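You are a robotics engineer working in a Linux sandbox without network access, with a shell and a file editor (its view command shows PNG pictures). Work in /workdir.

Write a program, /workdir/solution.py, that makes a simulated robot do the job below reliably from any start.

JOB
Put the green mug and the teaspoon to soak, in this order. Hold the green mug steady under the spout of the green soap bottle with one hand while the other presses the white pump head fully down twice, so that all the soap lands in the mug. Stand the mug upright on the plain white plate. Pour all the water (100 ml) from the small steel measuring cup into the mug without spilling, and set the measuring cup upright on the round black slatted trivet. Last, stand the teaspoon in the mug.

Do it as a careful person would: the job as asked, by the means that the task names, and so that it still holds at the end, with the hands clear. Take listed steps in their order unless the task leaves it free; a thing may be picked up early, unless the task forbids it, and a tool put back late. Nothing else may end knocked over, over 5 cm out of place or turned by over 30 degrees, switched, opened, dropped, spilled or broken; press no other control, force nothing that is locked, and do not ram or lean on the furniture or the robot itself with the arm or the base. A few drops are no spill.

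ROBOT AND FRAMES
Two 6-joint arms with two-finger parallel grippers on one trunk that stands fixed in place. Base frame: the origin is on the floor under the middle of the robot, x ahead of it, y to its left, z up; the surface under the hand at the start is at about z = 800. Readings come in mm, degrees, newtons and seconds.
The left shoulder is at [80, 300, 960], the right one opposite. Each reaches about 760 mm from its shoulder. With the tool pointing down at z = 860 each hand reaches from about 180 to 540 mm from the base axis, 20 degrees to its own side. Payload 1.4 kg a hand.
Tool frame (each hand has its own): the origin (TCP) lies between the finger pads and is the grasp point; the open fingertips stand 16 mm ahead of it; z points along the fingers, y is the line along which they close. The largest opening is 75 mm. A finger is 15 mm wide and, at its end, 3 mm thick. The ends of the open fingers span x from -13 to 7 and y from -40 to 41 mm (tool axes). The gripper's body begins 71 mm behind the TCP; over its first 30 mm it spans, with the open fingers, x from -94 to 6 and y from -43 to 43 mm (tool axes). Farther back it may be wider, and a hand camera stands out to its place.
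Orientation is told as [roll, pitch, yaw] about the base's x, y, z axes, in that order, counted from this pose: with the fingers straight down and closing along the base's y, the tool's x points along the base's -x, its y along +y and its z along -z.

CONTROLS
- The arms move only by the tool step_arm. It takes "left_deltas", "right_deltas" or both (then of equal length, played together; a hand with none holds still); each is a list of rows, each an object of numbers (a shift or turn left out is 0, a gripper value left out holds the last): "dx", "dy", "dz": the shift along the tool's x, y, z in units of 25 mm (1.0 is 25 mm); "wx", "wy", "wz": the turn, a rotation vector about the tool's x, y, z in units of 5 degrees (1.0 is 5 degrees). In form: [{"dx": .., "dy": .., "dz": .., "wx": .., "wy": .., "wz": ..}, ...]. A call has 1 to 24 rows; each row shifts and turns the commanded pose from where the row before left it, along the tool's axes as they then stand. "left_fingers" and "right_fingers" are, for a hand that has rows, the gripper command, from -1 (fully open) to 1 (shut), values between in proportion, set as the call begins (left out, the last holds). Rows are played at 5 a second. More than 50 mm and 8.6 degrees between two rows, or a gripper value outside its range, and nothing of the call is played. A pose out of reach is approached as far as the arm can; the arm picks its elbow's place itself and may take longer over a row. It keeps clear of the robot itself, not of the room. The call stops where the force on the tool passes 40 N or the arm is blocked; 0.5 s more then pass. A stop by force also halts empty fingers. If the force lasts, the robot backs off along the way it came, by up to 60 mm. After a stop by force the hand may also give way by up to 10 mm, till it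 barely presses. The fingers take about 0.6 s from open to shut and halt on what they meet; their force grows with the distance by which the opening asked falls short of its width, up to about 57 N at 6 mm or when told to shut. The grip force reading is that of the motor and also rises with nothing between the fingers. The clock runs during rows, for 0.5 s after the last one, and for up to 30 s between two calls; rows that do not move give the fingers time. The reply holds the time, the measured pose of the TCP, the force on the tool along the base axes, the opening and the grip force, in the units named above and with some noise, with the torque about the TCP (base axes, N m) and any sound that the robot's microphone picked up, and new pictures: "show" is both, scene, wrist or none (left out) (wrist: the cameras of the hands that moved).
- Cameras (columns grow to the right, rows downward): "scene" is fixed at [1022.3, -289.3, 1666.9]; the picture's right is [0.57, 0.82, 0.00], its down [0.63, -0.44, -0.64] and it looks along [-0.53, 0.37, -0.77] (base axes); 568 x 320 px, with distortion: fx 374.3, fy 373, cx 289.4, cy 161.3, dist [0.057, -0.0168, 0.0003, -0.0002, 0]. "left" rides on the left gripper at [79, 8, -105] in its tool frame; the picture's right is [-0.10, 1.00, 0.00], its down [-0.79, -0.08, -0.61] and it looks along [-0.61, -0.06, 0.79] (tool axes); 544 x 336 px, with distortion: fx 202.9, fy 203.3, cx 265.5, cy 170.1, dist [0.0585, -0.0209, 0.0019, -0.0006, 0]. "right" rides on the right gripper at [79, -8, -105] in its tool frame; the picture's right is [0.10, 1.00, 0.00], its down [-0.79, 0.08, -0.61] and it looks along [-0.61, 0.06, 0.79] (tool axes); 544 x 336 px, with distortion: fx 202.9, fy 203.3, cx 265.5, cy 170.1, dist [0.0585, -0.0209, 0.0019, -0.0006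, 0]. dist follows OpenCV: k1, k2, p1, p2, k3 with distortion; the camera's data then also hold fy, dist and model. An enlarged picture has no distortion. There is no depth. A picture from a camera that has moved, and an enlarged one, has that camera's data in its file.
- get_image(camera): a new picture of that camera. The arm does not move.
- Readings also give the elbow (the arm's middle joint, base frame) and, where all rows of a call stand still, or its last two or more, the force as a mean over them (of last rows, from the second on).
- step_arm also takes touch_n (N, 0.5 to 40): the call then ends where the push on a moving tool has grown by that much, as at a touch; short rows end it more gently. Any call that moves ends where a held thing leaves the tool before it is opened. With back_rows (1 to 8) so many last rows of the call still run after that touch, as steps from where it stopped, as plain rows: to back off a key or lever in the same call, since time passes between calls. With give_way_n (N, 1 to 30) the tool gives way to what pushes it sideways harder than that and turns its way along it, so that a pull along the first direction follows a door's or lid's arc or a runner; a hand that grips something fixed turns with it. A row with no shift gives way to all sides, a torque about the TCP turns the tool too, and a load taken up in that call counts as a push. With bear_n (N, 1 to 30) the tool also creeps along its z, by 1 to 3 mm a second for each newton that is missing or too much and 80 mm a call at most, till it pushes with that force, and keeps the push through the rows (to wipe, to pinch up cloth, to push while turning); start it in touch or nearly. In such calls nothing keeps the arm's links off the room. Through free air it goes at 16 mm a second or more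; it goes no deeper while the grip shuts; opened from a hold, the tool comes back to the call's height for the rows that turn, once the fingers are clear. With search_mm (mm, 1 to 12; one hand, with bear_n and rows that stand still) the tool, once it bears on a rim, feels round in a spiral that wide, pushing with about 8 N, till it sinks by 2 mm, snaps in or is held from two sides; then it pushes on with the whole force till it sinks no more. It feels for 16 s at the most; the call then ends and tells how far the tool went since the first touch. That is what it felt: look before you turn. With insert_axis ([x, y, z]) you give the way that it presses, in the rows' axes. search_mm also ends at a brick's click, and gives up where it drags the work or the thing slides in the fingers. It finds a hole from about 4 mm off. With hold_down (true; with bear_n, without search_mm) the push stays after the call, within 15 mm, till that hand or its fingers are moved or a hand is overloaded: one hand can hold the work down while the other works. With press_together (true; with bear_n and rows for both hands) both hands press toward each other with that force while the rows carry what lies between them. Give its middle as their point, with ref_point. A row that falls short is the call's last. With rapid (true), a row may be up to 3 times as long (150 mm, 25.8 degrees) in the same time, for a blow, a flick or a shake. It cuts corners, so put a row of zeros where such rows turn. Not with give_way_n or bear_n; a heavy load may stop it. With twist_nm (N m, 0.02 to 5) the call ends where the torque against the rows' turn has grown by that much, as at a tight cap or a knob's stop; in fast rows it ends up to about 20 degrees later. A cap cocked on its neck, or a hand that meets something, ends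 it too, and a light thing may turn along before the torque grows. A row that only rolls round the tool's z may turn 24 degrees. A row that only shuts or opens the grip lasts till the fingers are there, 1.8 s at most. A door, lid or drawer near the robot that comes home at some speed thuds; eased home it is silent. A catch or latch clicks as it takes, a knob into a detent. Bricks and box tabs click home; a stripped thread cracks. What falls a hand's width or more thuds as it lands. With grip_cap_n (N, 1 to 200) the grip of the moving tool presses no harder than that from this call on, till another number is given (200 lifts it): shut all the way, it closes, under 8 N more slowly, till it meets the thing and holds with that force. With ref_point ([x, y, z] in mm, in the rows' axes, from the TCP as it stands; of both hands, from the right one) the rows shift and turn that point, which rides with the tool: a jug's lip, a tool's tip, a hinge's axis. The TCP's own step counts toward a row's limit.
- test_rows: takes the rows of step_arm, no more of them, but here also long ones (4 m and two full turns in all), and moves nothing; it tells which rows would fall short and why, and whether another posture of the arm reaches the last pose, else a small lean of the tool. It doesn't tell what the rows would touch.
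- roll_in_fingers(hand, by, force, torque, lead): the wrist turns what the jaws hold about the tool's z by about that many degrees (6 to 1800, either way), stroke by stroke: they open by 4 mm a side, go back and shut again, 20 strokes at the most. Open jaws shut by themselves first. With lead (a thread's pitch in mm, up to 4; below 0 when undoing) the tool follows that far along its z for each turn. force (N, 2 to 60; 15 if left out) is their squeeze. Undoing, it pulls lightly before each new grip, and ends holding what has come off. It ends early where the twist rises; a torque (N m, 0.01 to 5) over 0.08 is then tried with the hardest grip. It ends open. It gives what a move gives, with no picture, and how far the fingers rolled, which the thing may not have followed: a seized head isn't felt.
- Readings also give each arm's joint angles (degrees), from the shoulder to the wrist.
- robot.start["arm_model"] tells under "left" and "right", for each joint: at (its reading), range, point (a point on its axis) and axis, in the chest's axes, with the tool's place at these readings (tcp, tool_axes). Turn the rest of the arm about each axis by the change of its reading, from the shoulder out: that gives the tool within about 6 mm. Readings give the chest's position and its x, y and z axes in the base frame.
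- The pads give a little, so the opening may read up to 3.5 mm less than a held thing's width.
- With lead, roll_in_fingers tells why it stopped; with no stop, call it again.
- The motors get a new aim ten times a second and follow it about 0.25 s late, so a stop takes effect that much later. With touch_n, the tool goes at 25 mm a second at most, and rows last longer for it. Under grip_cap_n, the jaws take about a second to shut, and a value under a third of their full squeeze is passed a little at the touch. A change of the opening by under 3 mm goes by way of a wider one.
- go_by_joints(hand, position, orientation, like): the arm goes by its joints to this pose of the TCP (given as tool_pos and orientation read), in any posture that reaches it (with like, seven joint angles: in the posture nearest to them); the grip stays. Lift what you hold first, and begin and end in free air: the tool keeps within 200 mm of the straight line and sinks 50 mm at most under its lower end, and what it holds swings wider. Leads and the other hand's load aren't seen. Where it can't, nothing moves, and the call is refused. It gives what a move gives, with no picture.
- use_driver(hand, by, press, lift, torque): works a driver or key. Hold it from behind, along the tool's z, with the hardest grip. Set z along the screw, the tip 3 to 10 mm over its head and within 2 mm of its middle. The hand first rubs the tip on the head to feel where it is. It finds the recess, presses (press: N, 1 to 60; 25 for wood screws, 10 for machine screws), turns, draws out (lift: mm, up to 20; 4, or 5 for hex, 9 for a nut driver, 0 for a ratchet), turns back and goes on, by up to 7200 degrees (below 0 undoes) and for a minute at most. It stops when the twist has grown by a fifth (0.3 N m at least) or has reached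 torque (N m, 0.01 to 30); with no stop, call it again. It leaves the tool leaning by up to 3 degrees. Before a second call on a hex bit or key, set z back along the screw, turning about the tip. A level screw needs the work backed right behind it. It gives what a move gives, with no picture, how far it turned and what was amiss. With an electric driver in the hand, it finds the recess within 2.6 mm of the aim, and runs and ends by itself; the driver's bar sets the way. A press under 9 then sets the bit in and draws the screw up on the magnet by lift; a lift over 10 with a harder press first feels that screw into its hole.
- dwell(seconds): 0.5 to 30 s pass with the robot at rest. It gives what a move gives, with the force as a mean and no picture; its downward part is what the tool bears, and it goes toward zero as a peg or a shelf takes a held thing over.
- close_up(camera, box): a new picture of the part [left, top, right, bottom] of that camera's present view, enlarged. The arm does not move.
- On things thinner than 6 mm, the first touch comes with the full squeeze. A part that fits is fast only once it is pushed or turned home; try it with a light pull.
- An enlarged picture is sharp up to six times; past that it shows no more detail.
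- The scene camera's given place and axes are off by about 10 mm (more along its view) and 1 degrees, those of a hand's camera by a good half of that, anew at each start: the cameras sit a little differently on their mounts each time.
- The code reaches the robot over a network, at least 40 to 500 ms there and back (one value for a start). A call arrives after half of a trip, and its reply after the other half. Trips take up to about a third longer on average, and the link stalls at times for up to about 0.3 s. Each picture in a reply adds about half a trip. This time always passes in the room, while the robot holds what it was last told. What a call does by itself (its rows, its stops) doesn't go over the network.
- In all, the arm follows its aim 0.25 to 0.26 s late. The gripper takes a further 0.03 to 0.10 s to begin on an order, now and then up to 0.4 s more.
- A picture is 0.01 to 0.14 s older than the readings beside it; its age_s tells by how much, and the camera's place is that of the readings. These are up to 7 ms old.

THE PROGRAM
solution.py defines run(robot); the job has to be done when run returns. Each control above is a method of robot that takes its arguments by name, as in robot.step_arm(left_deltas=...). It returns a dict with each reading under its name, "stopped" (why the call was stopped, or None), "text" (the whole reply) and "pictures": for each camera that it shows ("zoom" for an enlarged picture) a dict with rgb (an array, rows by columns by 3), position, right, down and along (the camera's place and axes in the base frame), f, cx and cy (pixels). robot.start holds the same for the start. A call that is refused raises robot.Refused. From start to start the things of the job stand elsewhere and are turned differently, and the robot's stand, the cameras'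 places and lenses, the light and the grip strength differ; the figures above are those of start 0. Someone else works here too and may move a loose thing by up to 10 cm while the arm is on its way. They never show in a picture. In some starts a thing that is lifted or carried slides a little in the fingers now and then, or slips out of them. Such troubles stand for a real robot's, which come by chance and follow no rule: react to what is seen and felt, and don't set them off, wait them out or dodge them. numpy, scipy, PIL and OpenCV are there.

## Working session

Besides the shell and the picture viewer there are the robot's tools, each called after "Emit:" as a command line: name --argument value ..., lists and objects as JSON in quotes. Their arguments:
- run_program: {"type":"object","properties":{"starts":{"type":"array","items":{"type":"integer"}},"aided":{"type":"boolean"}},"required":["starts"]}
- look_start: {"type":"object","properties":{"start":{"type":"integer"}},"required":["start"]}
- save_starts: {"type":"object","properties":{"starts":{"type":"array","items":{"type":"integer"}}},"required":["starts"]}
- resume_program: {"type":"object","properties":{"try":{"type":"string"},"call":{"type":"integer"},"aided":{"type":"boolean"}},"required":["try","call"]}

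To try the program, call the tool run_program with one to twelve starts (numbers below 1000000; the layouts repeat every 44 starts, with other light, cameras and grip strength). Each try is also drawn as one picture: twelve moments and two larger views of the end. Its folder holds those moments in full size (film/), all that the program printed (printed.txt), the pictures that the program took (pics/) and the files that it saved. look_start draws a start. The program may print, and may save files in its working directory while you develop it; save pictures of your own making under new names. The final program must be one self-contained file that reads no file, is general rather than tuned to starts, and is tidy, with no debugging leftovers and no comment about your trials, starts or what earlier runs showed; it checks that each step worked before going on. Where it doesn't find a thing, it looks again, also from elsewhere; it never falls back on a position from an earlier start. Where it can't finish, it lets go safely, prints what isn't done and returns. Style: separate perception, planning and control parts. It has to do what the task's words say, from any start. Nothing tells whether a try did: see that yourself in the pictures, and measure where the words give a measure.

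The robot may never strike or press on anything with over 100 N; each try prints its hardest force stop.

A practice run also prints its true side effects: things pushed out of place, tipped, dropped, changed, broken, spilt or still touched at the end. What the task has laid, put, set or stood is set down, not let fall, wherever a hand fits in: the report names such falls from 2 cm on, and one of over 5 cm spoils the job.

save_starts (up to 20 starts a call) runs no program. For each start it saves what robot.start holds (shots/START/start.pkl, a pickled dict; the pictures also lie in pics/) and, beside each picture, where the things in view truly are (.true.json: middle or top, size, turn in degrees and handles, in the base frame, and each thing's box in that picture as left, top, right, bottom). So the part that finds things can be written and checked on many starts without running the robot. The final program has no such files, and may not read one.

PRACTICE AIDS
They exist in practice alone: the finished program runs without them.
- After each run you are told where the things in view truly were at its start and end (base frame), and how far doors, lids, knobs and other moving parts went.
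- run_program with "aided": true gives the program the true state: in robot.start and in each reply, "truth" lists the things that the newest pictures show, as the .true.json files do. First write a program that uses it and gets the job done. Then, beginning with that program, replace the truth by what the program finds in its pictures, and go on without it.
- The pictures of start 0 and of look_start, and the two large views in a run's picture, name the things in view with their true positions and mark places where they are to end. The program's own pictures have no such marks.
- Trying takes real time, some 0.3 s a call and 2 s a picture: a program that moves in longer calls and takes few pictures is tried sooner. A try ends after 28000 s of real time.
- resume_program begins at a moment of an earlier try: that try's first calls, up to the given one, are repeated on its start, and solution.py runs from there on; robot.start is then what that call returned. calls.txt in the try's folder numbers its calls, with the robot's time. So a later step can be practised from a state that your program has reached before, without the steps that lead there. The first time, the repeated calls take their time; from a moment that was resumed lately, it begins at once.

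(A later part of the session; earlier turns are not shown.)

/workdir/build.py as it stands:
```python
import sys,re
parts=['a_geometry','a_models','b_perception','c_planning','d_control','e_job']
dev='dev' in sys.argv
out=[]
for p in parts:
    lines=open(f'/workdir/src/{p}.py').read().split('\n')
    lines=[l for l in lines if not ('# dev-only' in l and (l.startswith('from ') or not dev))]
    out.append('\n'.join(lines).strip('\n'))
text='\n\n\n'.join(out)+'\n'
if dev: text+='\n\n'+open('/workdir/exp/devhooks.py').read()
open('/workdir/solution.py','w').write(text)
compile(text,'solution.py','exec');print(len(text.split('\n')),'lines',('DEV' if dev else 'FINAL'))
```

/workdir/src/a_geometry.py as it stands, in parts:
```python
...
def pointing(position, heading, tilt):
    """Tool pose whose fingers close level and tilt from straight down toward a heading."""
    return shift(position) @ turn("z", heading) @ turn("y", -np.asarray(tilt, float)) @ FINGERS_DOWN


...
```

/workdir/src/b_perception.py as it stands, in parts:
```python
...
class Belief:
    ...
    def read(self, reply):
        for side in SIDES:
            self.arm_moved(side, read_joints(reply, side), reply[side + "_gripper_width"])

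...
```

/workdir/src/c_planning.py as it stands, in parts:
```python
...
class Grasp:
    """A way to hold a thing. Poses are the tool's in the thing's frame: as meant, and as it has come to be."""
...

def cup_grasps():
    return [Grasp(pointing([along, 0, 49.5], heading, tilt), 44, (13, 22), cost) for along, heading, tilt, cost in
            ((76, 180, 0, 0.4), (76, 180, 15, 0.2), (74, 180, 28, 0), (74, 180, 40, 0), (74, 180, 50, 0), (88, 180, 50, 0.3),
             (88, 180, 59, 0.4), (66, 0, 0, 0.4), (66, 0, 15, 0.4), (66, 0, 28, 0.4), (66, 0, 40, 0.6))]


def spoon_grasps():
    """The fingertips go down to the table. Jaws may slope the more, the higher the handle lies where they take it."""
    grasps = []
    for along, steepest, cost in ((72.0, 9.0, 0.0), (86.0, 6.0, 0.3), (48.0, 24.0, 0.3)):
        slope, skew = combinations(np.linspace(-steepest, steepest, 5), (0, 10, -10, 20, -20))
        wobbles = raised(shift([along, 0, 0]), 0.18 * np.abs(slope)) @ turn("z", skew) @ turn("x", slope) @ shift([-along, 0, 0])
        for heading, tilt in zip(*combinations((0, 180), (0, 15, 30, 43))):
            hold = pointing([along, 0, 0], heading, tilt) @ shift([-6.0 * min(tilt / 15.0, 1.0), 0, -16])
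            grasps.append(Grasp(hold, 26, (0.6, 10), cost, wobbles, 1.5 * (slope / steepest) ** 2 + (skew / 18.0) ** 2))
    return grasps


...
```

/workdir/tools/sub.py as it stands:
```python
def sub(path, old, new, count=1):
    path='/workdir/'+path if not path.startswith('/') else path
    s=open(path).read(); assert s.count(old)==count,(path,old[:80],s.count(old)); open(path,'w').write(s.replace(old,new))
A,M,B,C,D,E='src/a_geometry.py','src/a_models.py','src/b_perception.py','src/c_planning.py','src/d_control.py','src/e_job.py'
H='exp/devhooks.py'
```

```bash
cd /workdir && PYTHONPATH=tools:$PYTHONPATH python3 - <<'E'
from sub import *
old=open(C).read()
a=old.index('def cup_grasps():');b=old.index('def spoon_grasps():')
new='''def cup_grasps():
    """The jaws take the flat handle by its edges, as deep between them as the hand's camera clears the table."""
    return [Grasp(pointing([along, 0, height], heading, tilt), 44, (13, 22), cost) for along, height, heading, tilt, cost in
            ((78, 42, 180, 0, 0.4), (76, 42, 180, 15, 0.2), (74, 42, 180, 28, 0), (72, 42, 180, 40, 0), (72, 42, 180, 50, 0),
             (88, 42, 180, 50, 0.3), (88, 43, 180, 56, 0.4), (88, 49, 180, 59, 1.0),
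             (66, 42, 0, 0, 0.4), (66, 42, 0, 15, 0.4), (66, 42, 0, 28, 0.4), (68, 43, 0, 40, 0.6))]


'''
open(C,'w').write(old[:a]+new+old[b:])
E
python3 build.py dev; cd exp; (timeout 560 python3 plantest.py 0 $(seq 0 21) > /tmp/p1.txt 2>&1 &  timeout 560 python3 plantest.py 0 $(seq 22 43) > /tmp/p2.txt 2>&1; wait); cat /tmp/p1.txt /tmp/p2.txt | sed -E 's/\| mug [^|]*\|//; s/\| spoon.* ([0-9]+s)/\1/' | cut -c1-150
```

```text
2435 lines DEV
0 1 2  cup L4(4.2)/1 do(0.1)/2 do(4.0)/4 10s
1 1 2  cup R2(5.1)/1 do(1.1)/2 do(2.8)/3 12s
2 1 1  cup L3(7.8)/1 lay(7.8)/1 R4(4.8)/1 do(1.1)/2 lay(3.7)/2 L5(0.6)/1 do(0.3)/1 12s
3 1 1  cup L4(1.5)/1 do(0.5)/2 do(0.1)/3 10s
4 1 1  cup R4(4.2)/1 do(0.9)/2 lay(3.3)/2 L4(0.3)/1 do(0.2)/2 5s
5 1 2  cup R4(0.3)/1 do(0.0)/2 do(0.2)/3 22s
6 1 1  cup L8(5.9)/1 lay(5.5)/1 L4(2.5)/1 do(0.0)/2 do(2.4)/3 18s
7 1 2  cup L8(6.4)/1 lay(5.9)/1 L5(2.8)/1 do(0.5)/2 do(1.9)/4 12s
8 1 1  cup R5(0.7)/1 do(0.1)/2 do(0.3)/3 14s
9 1 1  cup R5(0.7)/2 do(0.0)/3 do(0.3)/2 12s
10 1 1  cup L9(4.4)/1 lay(4.0)/1 L4(0.9)/1 do(0.5)/2 do(0.2)/3 14s
11 1 2  cup L10(4.0)/1 lay(3.6)/1 R4(0.6)/2 do(0.0)/2 do(0.6)/2 12s
12 1 1  cup L10(3.6)/1 lay(3.2)/1 R4(0.2)/2 do(0.1)/2 do(0.1)/3 12s
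13 1 1  cup L2(3.1)/2 lay(3.1)/1 R4(0.1)/2 do(0.0)/2 do(0.0)/2 11s
14 1 1  cup R4(0.3)/2 do(0.2)/2 do(0.0)/3 12s
15 1 1  cup L4(0.6)/1 do(0.3)/2 do(0.0)/3 12s
16 1 2  cup R4(4.2)/2 do(0.1)/2 do(4.0)/3 12s
17 1 2  cup L4(0.8)/1 do(0.6)/2 do(0.2)/3 11s
18 1 1  cup R4(0.3)/1 do(0.0)/2 do(0.3)/2 12s
19 1 2  cup L8(3.7)/1 lay(3.3)/1 L4(0.3)/1 do(0.2)/2 do(0.1)/2 13s
20 1 2  cup L2(3.2)/1 lay(3.2)/1 R4(0.1)/2 do(0.1)/2 do(0.0)/2 10s
21 1 1  cup L4(0.8)/1 do(0.6)/2 do(0.2)/3 10s
22 1 1  cup L9(4.2)/1 lay(3.8)/1 L4(0.7)/1 do(0.5)/2 do(0.0)/3 12s
23 1 2  cup L8(3.7)/1 lay(3.1)/2 L4(0.1)/1 do(0.0)/2 do(0.0)/2 17s
24 1 1  cup L4(0.5)/1 do(0.5)/2 do(0.0)/3 11s
25 1 1  cup L4(0.2)/1 do(0.1)/2 do(0.1)/3 11s
26 1 1  cup L4(2.1)/1 do(0.2)/2 do(0.4)/2 9s
27 1 1  cup R5(6.1)/1 do(0.7)/2 lay(5.1)/2 L5(2.1)/1 do(1.8)/1 5s
28 1 1  cup L10(8.4)/1 lay(8.0)/1 R4(5.0)/1 do(0.8)/2 lay(4.1)/2 L4(1.1)/1 do(1.1)/2 7s
29 1 1  cup L3(5.1)/1 lay(5.1)/1 R4(2.1)/2 do(0.2)/2 do(1.9)/3 12s
30 1 2  cup R4(2.2)/2 do(0.1)/2 do(2.1)/2 12s
31 1 2  cup L4(2.1)/1 do(0.0)/2 do(2.1)/3 13s
32 1 2  cup L9(4.7)/1 lay(4.3)/1 L4(1.1)/1 do(0.2)/2 do(0.8)/3 12s
33 1 1  cup L10(5.0)/1 lay(4.6)/1 R5(1.6)/1 do(0.2)/2 do(1.1)/3 10s
34 1 1  cup L6(3.4)/1 do(1.0)/2 do(0.0)/3 10s
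35 1 1  cup R5(5.7)/1 do(1.0)/2 lay(4.4)/2 L5(1.3)/1 do(1.0)/1 13s
36 1 1  cup L4(0.3)/1 do(0.0)/2 do(0.2)/3 12s
37 1 1  cup L2(4.5)/1 lay(4.4)/1 R5(1.4)/2 do(0.1)/2 do(0.9)/3 12s
38 1 1  cup L4(0.2)/1 do(0.0)/2 do(0.1)/3 11s
39 1 1  cup L10(3.5)/1 lay(3.1)/1 R4(0.1)/2 do(0.1)/2 do(0.0)/2 11s
40 1 1  cup R4(0.6)/1 do(0.1)/2 do(0.4)/3 13s
41 1 2  cup R2(4.1)/1 do(1.1)/2 do(2.9)/3 12s
42 1 1  cup R5(4.5)/1 do(0.8)/2 lay(3.3)/2 L4(0.3)/1 do(0.2)/1 10s
43 1 2  cup L8(3.5)/1 lay(3.1)/1 L4(0.1)/1 do(0.1)/2 do(0.0)/3 13s
```

Emit:
run_program --starts '[99,100,34,71,108,109,110,111,112,113,114,115]' --aided true

```text
start 99: the program ran to its end; ended at 539 s after 357 calls; force stops 0; side effects: none; picture: runs/037_start99/film.png
truly, at the start (base frame, mm): mug middle [333.0, -197.0, 847.0], turned -41.0 degrees; soap pump middle [519.0, -250.0, 965.0], slid to -0.0 (shut 0.0, open 13.0); side plate middle [378.0, -448.0, 810.0], turned 7.0 degrees; measuring cup middle [462.0, 122.0, 826.0], turned 38.0 degrees; trivet middle [700.0, -151.0, 809.0], turned 167.0 degrees; teaspoon middle [509.0, -91.0, 807.0], turned -87.0 degrees; soap bottle middle [530.0, -250.0, 866.0], turned 0.0 degrees; small tray middle [717.0, -424.0, 810.0], turned 90.0 degrees; plastic cup middle [723.0, -474.0, 841.0], turned 65.0 degrees; measuring jug middle [730.0, 100.0, 872.0], turned 50.0 degrees; kitchen roll middle [320.0, -700.0, 915.0], turned 90.0 degrees
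truly, at the end (base frame, mm): mug middle [385.0, -464.0, 854.0], turned -144.0 degrees; soap pump middle [519.0, -250.0, 965.0], slid to -0.0 (shut 0.0, open 13.0); side plate middle [378.0, -448.0, 810.0], turned 7.0 degrees; measuring cup middle [661.0, -154.0, 844.0], turned -180.0 degrees; trivet middle [700.0, -151.0, 809.0], turned 167.0 degrees; teaspoon middle [413.0, -466.0, 875.0], turned 136.0 degrees; kitchen roll middle [320.0, -700.0, 915.0], turned 90.0 degrees
truly, parts that move: soap pump slides from 0 (shut) to 13 (open) mm: -0 at the start, -0 to 3.5 on the way, -0 at the end
water in the mug: the mug has been moved
All done.

start 100: the program ran to its end; ended at 619 s after 363 calls; force stops 0; side effects: none; picture: runs/037_start100/film.png
truly, at the start (base frame, mm): mug middle [374.0, -146.0, 847.0], turned -65.0 degrees; soap pump middle [519.0, -150.0, 965.0], slid to -0.0 (shut 0.0, open 13.0); side plate middle [379.0, -362.0, 810.0], turned -2.0 degrees; measuring cup middle [405.0, 79.0, 826.0], turned 25.0 degrees; trivet middle [704.0, -41.0, 809.0], turned 108.0 degrees; teaspoon middle [548.0, 135.0, 807.0], turned 91.0 degrees; soap bottle middle [530.0, -150.0, 866.0], turned 0.0 degrees; kitchen roll middle [320.0, -600.0, 915.0], turned 90.0 degrees; small tray middle [717.0, -324.0, 810.0], turned 90.0 degrees; plastic cup middle [723.0, -374.0, 841.0], turned 65.0 degrees; measuring jug middle [730.0, 200.0, 872.0], turned 50.0 degrees
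truly, at the end (base frame, mm): mug middle [411.0, -331.0, 854.0], turned 8.0 degrees; soap pump middle [519.0, -150.0, 965.0], slid to -0.0 (shut 0.0, open 13.0); side plate middle [379.0, -362.0, 810.0], turned -2.0 degrees; measuring cup middle [656.0, -35.0, 844.0], turned -173.0 degrees; trivet middle [704.0, -41.0, 809.0], turned 108.0 degrees; teaspoon middle [381.0, -351.0, 878.0], turned 62.0 degrees; kitchen roll middle [320.0, -600.0, 915.0], turned 90.0 degrees
truly, parts that move: soap pump slides from 0 (shut) to 13 (open) mm: -0 at the start, -0 to 3.7 on the way, -0 at the end; thermometer button slides from 0 (shut) to 2 (open) mm: -0 at the start, -0 to -0 on the way, -0 at the end
teaspoon in the mug: the mug has been moved
All done.

start 34: the program ran to its end; ended at 645 s after 430 calls; force stops 0; side effects: none; picture: runs/037_start34/film.png
truly, at the start (base frame, mm): mug middle [353.0, -166.0, 847.0], turned -18.0 degrees; soap pump middle [519.0, -150.0, 965.0], slid to -0.0 (shut 0.0, open 13.0); side plate middle [440.0, -350.0, 810.0], turned 90.0 degrees; measuring cup middle [374.0, 110.0, 826.0], turned 154.0 degrees; trivet middle [709.0, -26.0, 809.0], turned 84.0 degrees; teaspoon middle [554.0, 222.0, 807.0], turned -88.0 degrees; soap bottle middle [530.0, -150.0, 866.0], turned 0.0 degrees; kitchen roll middle [320.0, -600.0, 915.0], turned 90.0 degrees; small tray middle [717.0, -324.0, 810.0], turned 90.0 degrees; plastic cup middle [723.0, -374.0, 841.0], turned 65.0 degrees; measuring jug middle [730.0, 200.0, 872.0], turned 50.0 degrees
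truly, at the end (base frame, mm): mug middle [472.0, -352.0, 854.0], turned 1.0 degrees; soap pump middle [519.0, -150.0, 965.0], slid to -0.0 (shut 0.0, open 13.0); side plate middle [440.0, -350.0, 810.0], turned 90.0 degrees; measuring cup middle [650.0, -33.0, 844.0], turned 180.0 degrees; trivet middle [709.0, -26.0, 809.0], turned 84.0 degrees; teaspoon middle [466.0, -370.0, 877.0], turned 129.0 degrees; kitchen roll middle [320.0, -600.0, 915.0], turned 90.0 degrees
truly, parts that move: soap pump slides from 0 (shut) to 13 (open) mm: -0 at the start, -0 to 3.1 on the way, -0 at the end; thermometer button slides from 0 (shut) to 2 (open) mm: -0 at the start, -0 to -0 on the way, -0 at the end
water in the mug: the left arm was stopped: stopped in row 12 (left hand): the held thing left the tool; the commanded pose is now the measured one
teaspoon in the mug: the right arm was stopped: stopped in row 8 (right hand): the held thing left the tool; the commanded pose is now the measured one
All done.

start 71: the program ran to its end; ended at 625 s after 454 calls; force stops 0; side effects: none; picture: runs/037_start71/film.png
truly, at the start (base frame, mm): mug middle [591.0, -179.0, 847.0], turned -147.0 degrees; soap pump middle [756.0, -22.0, 965.0], slid to -0.0 (shut 0.0, open 13.0); side plate middle [779.0, -288.0, 810.0], turned -72.0 degrees; measuring cup middle [446.0, 45.0, 826.0], turned -148.0 degrees; trivet middle [771.0, 177.0, 809.0], turned 135.0 degrees; teaspoon middle [566.0, 192.0, 807.0], turned -157.0 degrees; measuring jug middle [658.0, 375.0, 872.0], turned 95.0 degrees
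truly, at the end (base frame, mm): mug middle [766.0, -289.0, 854.0], turned 179.0 degrees; soap pump middle [756.0, -22.0, 965.0], slid to -0.0 (shut 0.0, open 13.0); side plate middle [779.0, -288.0, 810.0], turned -72.0 degrees; measuring cup middle [731.0, 166.0, 844.0], turned -164.0 degrees; trivet middle [771.0, 177.0, 809.0], turned 135.0 degrees; teaspoon middle [804.0, -279.0, 878.0], turned -141.0 degrees
truly, parts that move: soap pump slides from 0 (shut) to 13 (open) mm: -0 at the start, -0 to 2.9 on the way, -0 at the end
soap in the mug: the mug slid in the fingers
All done.

start 108: the program ran to its end; ended at 596 s after 394 calls; force stops 0; side effects: none; picture: runs/037_start108/film.png
truly, at the start (base frame, mm): mug middle [355.0, -233.0, 847.0], turned 66.0 degrees; soap pump middle [519.0, -250.0, 965.0], slid to -0.0 (shut 0.0, open 13.0); side plate middle [381.0, -422.0, 810.0], turned -87.0 degrees; measuring cup middle [356.0, 10.0, 826.0], turned 110.0 degrees; trivet middle [744.0, -148.0, 809.0], turned -95.0 degrees; teaspoon middle [529.0, 26.0, 807.0], turned 40.0 degrees; soap bottle middle [530.0, -250.0, 866.0], turned 0.0 degrees; small tray middle [717.0, -424.0, 810.0], turned 90.0 degrees; plastic cup middle [723.0, -474.0, 841.0], turned 65.0 degrees; measuring jug middle [730.0, 100.0, 872.0], turned 50.0 degrees; kitchen roll middle [320.0, -700.0, 915.0], turned 90.0 degrees
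truly, at the end (base frame, mm): mug middle [393.0, -412.0, 854.0], turned 46.0 degrees; soap pump middle [519.0, -250.0, 965.0], slid to -0.0 (shut 0.0, open 13.0); side plate middle [381.0, -422.0, 810.0], turned -87.0 degrees; measuring cup middle [686.0, -153.0, 844.0], turned 180.0 degrees; trivet middle [744.0, -148.0, 809.0], turned -95.0 degrees; teaspoon middle [382.0, -447.0, 877.0], turned 89.0 degrees; kitchen roll middle [320.0, -700.0, 915.0], turned 90.0 degrees; soap bottle middle [530.0, -250.0, 866.0], turned 0.0 degrees
truly, parts that move: soap pump slides from 0 (shut) to 13 (open) mm: -0 at the start, -0 to 3.9 on the way, -0 at the end; thermometer button slides from 0 (shut) to 2 (open) mm: -0 at the start, -0 to -0 on the way, -0 at the end
water in the mug: the left arm was stopped: stopped in row 2 (left hand): the held thing left the tool; the commanded pose is now the measured one
teaspoon in the mug: the spoon is no longer in the fingers
All done.

start 109: the program ran to its end; ended at 463 s after 361 calls; force stops 0; side effects: none; picture: runs/037_start109/film.png
truly, at the start (base frame, mm): mug middle [420.0, 62.0, 847.0], turned 97.0 degrees; soap pump middle [569.0, -50.0, 965.0], slid to -0.0 (shut 0.0, open 13.0); side plate middle [417.0, -276.0, 810.0], turned -165.0 degrees; measuring cup middle [426.0, 239.0, 826.0], turned 103.0 degrees; trivet middle [751.0, 61.0, 809.0], turned 178.0 degrees; teaspoon middle [629.0, 291.0, 807.0], turned 102.0 degrees; kitchen roll middle [370.0, -500.0, 915.0], turned 90.0 degrees; soap bottle middle [580.0, -50.0, 866.0], turned 0.0 degrees; plastic cup middle [773.0, -274.0, 841.0], turned 65.0 degrees; measuring jug middle [780.0, 300.0, 872.0], turned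 50.0 degrees; small tray middle [767.0, -224.0, 810.0], turned 90.0 degrees; frying pan middle [736.0, -466.0, 840.0], turned 109.0 degrees
truly, at the end (base frame, mm): mug middle [389.0, -267.0, 854.0], turned 117.0 degrees; soap pump middle [569.0, -50.0, 965.0], slid to -0.0 (shut 0.0, open 13.0); side plate middle [417.0, -276.0, 810.0], turned -165.0 degrees; measuring cup middle [700.0, 72.0, 844.0], turned 165.0 degrees; trivet middle [751.0, 61.0, 809.0], turned 178.0 degrees; teaspoon middle [416.0, -299.0, 879.0], turned 141.0 degrees; kitchen roll middle [370.0, -500.0, 915.0], turned 90.0 degrees
truly, parts that move: soap pump slides from 0 (shut) to 13 (open) mm: -0 at the start, -0 to 3.4 on the way, -0 at the end
teaspoon in the mug: the mug has been moved
All done.

start 110: the program ran to its end; ended at 588 s after 350 calls; force stops 0; side effects: none; picture: runs/037_start110/film.png
truly, at the start (base frame, mm): mug middle [447.0, 43.0, 847.0], turned 88.0 degrees; soap pump middle [569.0, 0.0, 965.0], slid to -0.0 (shut 0.0, open 13.0); side plate middle [389.0, -237.0, 810.0], turned -132.0 degrees; measuring cup middle [497.0, 156.0, 826.0], turned 1.0 degrees; trivet middle [720.0, 130.0, 809.0], turned 90.0 degrees; teaspoon middle [589.0, 309.0, 807.0], turned 60.0 degrees; kitchen roll middle [370.0, -450.0, 915.0], turned 90.0 degrees; soap bottle middle [580.0, 0.0, 866.0], turned 0.0 degrees; measuring jug middle [780.0, 350.0, 872.0], turned 50.0 degrees; plastic cup middle [773.0, -224.0, 841.0], turned 65.0 degrees; small tray middle [767.0, -174.0, 810.0], turned 90.0 degrees; frying pan middle [736.0, -416.0, 840.0], turned 109.0 degrees
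truly, at the end (base frame, mm): mug middle [390.0, -221.0, 854.0], turned 90.0 degrees; soap pump middle [569.0, 0.0, 965.0], slid to -0.0 (shut 0.0, open 13.0); side plate middle [389.0, -237.0, 810.0], turned -132.0 degrees; measuring cup middle [682.0, 131.0, 844.0], turned -179.0 degrees; trivet middle [720.0, 130.0, 809.0], turned 90.0 degrees; teaspoon middle [388.0, -261.0, 877.0], turned 92.0 degrees; kitchen roll middle [370.0, -450.0, 915.0], turned 90.0 degrees
truly, parts that move: soap pump slides from 0 (shut) to 13 (open) mm: -0 at the start, -0 to 2.8 on the way, -0 at the end; thermometer button slides from 0 (shut) to 2 (open) mm: -0 at the start, -0 to -0 on the way, -0 at the end
All done.

start 111: the program ran to its end; ended at 546 s after 393 calls; force stops 0; side effects: none; picture: runs/037_start111/film.png
truly, at the start (base frame, mm): mug middle [367.0, 183.0, 847.0], turned -111.0 degrees; soap pump middle [569.0, 200.0, 965.0], slid to -0.0 (shut 0.0, open 13.0); side plate middle [414.0, -20.0, 810.0], turned 168.0 degrees; measuring cup middle [423.0, 427.0, 826.0], turned 53.0 degrees; trivet middle [751.0, 339.0, 809.0], turned 90.0 degrees; teaspoon middle [603.0, 560.0, 807.0], turned 119.0 degrees; kitchen roll middle [370.0, -250.0, 915.0], turned 90.0 degrees; skimmer middle [400.0, -550.0, 809.0], turned 90.0 degrees; soap bottle middle [580.0, 200.0, 866.0], turned 0.0 degrees; tongs middle [535.0, -555.0, 815.0], turned 90.0 degrees; frying pan middle [736.0, -216.0, 840.0], turned 109.0 degrees
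truly, at the end (base frame, mm): mug middle [400.0, -22.0, 854.0], turned 179.0 degrees; soap pump middle [569.0, 200.0, 965.0], slid to -0.0 (shut 0.0, open 13.0); side plate middle [414.0, -20.0, 810.0], turned 168.0 degrees; measuring cup middle [711.0, 337.0, 844.0], turned 180.0 degrees; trivet middle [751.0, 339.0, 809.0], turned 90.0 degrees; teaspoon middle [443.0, -21.0, 879.0], turned 167.0 degrees; kitchen roll middle [370.0, -250.0, 915.0], turned 90.0 degrees; skimmer middle [400.0, -550.0, 809.0], turned 90.0 degrees; lid middle [450.0, -800.0, 1058.0], turned 90.0 degrees
truly, parts that move: soap pump slides from 0 (shut) to 13 (open) mm: -0 at the start, -0 to 3.9 on the way, -0 at the end
All done.

start 112: the program ran to its end; ended at 462 s after 305 calls; force stops 0; side effects: none; picture: runs/037_start112/film.png
truly, at the start (base frame, mm): mug middle [410.0, -23.0, 847.0], turned 172.0 degrees; soap pump middle [519.0, -50.0, 965.0], slid to -0.0 (shut 0.0, open 13.0); side plate middle [388.0, -214.0, 810.0], turned 176.0 degrees; measuring cup middle [409.0, 89.0, 826.0], turned -175.0 degrees; trivet middle [726.0, 64.0, 809.0], turned -18.0 degrees; teaspoon middle [511.0, 301.0, 807.0], turned -132.0 degrees; kitchen roll middle [320.0, -500.0, 915.0], turned 90.0 degrees; soap bottle middle [530.0, -50.0, 866.0], turned 0.0 degrees; plastic cup middle [723.0, -274.0, 841.0], turned 65.0 degrees; measuring jug middle [730.0, 300.0, 872.0], turned 50.0 degrees; small tray middle [717.0, -224.0, 810.0], turned 90.0 degrees; frying pan middle [686.0, -466.0, 840.0], turned 109.0 degrees
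truly, at the end (base frame, mm): mug middle [377.0, -204.0, 854.0], turned 135.0 degrees; soap pump middle [519.0, -50.0, 965.0], slid to -0.0 (shut 0.0, open 13.0); side plate middle [388.0, -214.0, 810.0], turned 176.0 degrees; measuring cup middle [692.0, 87.0, 844.0], turned 151.0 degrees; trivet middle [726.0, 64.0, 809.0], turned -18.0 degrees; teaspoon middle [387.0, -237.0, 876.0], turned 83.0 degrees; kitchen roll middle [320.0, -500.0, 915.0], turned 90.0 degrees
truly, parts that move: soap pump slides from 0 (shut) to 13 (open) mm: -0 at the start, -0 to 2.7 on the way, -0 at the end; thermometer button slides from 0 (shut) to 2 (open) mm: -0 at the start, -0 to -0 on the way, -0 at the end
All done.

start 113: the program ran to its end; ended at 431 s after 322 calls; force stops 0; side effects: none; picture: runs/037_start113/film.png
truly, at the start (base frame, mm): mug middle [402.0, 38.0, 847.0], turned -158.0 degrees; soap pump middle [569.0, 0.0, 965.0], slid to -0.0 (shut 0.0, open 13.0); side plate middle [392.0, -213.0, 810.0], turned -139.0 degrees; measuring cup middle [409.0, 258.0, 826.0], turned 125.0 degrees; trivet middle [741.0, 85.0, 809.0], turned 173.0 degrees; teaspoon middle [560.0, 354.0, 807.0], turned 89.0 degrees; kitchen roll middle [370.0, -450.0, 915.0], turned 90.0 degrees; soap bottle middle [580.0, 0.0, 866.0], turned 0.0 degrees; plastic cup middle [773.0, -224.0, 841.0], turned 65.0 degrees; measuring jug middle [780.0, 350.0, 872.0], turned 50.0 degrees; small tray middle [767.0, -174.0, 810.0], turned 90.0 degrees; frying pan middle [736.0, -416.0, 840.0], turned 109.0 degrees
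truly, at the end (base frame, mm): mug middle [411.0, -188.0, 854.0], turned 94.0 degrees; soap pump middle [569.0, 0.0, 965.0], slid to -0.0 (shut 0.0, open 13.0); side plate middle [392.0, -213.0, 810.0], turned -139.0 degrees; measuring cup middle [703.0, 97.0, 844.0], turned 165.0 degrees; trivet middle [741.0, 85.0, 809.0], turned 173.0 degrees; teaspoon middle [405.0, -229.0, 879.0], turned 79.0 degrees; kitchen roll middle [370.0, -450.0, 915.0], turned 90.0 degrees
truly, parts that move: soap pump slides from 0 (shut) to 13 (open) mm: -0 at the start, -0 to 3.8 on the way, -0 at the end; thermometer button slides from 0 (shut) to 2 (open) mm: -0 at the start, -0 to -0 on the way, -0 at the end
teaspoon in the mug: the mug has been moved
All done.

start 114: the program ran to its end; ended at 558 s after 388 calls; force stops 0; side effects: none; picture: runs/037_start114/film.png
truly, at the start (base frame, mm): mug middle [441.0, 42.0, 847.0], turned 141.0 degrees; soap pump middle [569.0, 0.0, 965.0], slid to -0.0 (shut 0.0, open 13.0); side plate middle [439.0, -211.0, 810.0], turned -1.0 degrees; measuring cup middle [439.0, 345.0, 826.0], turned 102.0 degrees; trivet middle [749.0, 113.0, 809.0], turned 90.0 degrees; teaspoon middle [590.0, 216.0, 807.0], turned -96.0 degrees; kitchen roll middle [370.0, -450.0, 915.0], turned 90.0 degrees; soap bottle middle [580.0, 0.0, 866.0], turned 0.0 degrees; plastic cup middle [773.0, -224.0, 841.0], turned 65.0 degrees; measuring jug middle [780.0, 350.0, 872.0], turned 50.0 degrees; small tray middle [767.0, -174.0, 810.0], turned 90.0 degrees; frying pan middle [736.0, -416.0, 840.0], turned 109.0 degrees
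truly, at the end (base frame, mm): mug middle [438.0, -200.0, 854.0], turned 104.0 degrees; soap pump middle [569.0, 0.0, 965.0], slid to -0.0 (shut 0.0, open 13.0); side plate middle [439.0, -211.0, 810.0], turned -1.0 degrees; measuring cup middle [693.0, 115.0, 844.0], turned 178.0 degrees; trivet middle [749.0, 113.0, 809.0], turned 90.0 degrees; teaspoon middle [458.0, -232.0, 877.0], turned 133.0 degrees; kitchen roll middle [370.0, -450.0, 915.0], turned 90.0 degrees
truly, parts that move: soap pump slides from 0 (shut) to 13 (open) mm: -0 at the start, -0 to 2.6 on the way, -0 at the end; thermometer button slides from 0 (shut) to 2 (open) mm: -0 at the start, -0 to -0 on the way, -0 at the end
All done.

start 115: the program ran to its end; ended at 592 s after 402 calls; force stops 0; side effects: none; picture: runs/037_start115/film.png
truly, at the start (base frame, mm): mug middle [591.0, -179.0, 847.0], turned -147.0 degrees; soap pump middle [756.0, -22.0, 965.0], slid to -0.0 (shut 0.0, open 13.0); side plate middle [779.0, -288.0, 810.0], turned -72.0 degrees; measuring cup middle [446.0, 45.0, 826.0], turned -148.0 degrees; trivet middle [771.0, 177.0, 809.0], turned 135.0 degrees; teaspoon middle [566.0, 192.0, 807.0], turned -157.0 degrees; measuring jug middle [658.0, 375.0, 872.0], turned 95.0 degrees
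truly, at the end (base frame, mm): mug middle [762.0, -286.0, 854.0], turned 180.0 degrees; soap pump middle [756.0, -22.0, 965.0], slid to -0.0 (shut 0.0, open 13.0); side plate middle [779.0, -288.0, 810.0], turned -72.0 degrees; measuring cup middle [737.0, 165.0, 844.0], turned -166.0 degrees; trivet middle [771.0, 177.0, 809.0], turned 135.0 degrees; teaspoon middle [799.0, -300.0, 879.0], turned 137.0 degrees
truly, parts that move: soap pump slides from 0 (shut) to 13 (open) mm: -0 at the start, -0 to 3.3 on the way, -0 at the end
All done.
```

```bash
cd /workdir; ls; wc -l src/*.py; cat build.py
```

```text
build.py
exp
pics
runs
shots
solution.py
src
start0
tools
view
   211 src/a_geometry.py
    93 src/a_models.py
   700 src/b_perception.py
   591 src/c_planning.py
   201 src/d_control.py
   543 src/e_job.py
  2339 total
import sys,re
parts=['a_geometry','a_models','b_perception','c_planning','d_control','e_job']
dev='dev' in sys.argv
out=[]
for p in parts:
    lines=open(f'/workdir/src/{p}.py').read().split('\n')
    lines=[l for l in lines if not ('# dev-only' in l and (l.startswith('from ') or not dev))]
    out.append('\n'.join(lines).strip('\n'))
text='\n\n\n'.join(out)+'\n'
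if dev: text+='\n\n'+open('/workdir/exp/devhooks.py').read()
open('/workdir/solution.py','w').write(text)
compile(text,'solution.py','exec');print(len(text.split('\n')),'lines',('DEV' if dev else 'FINAL'))
```

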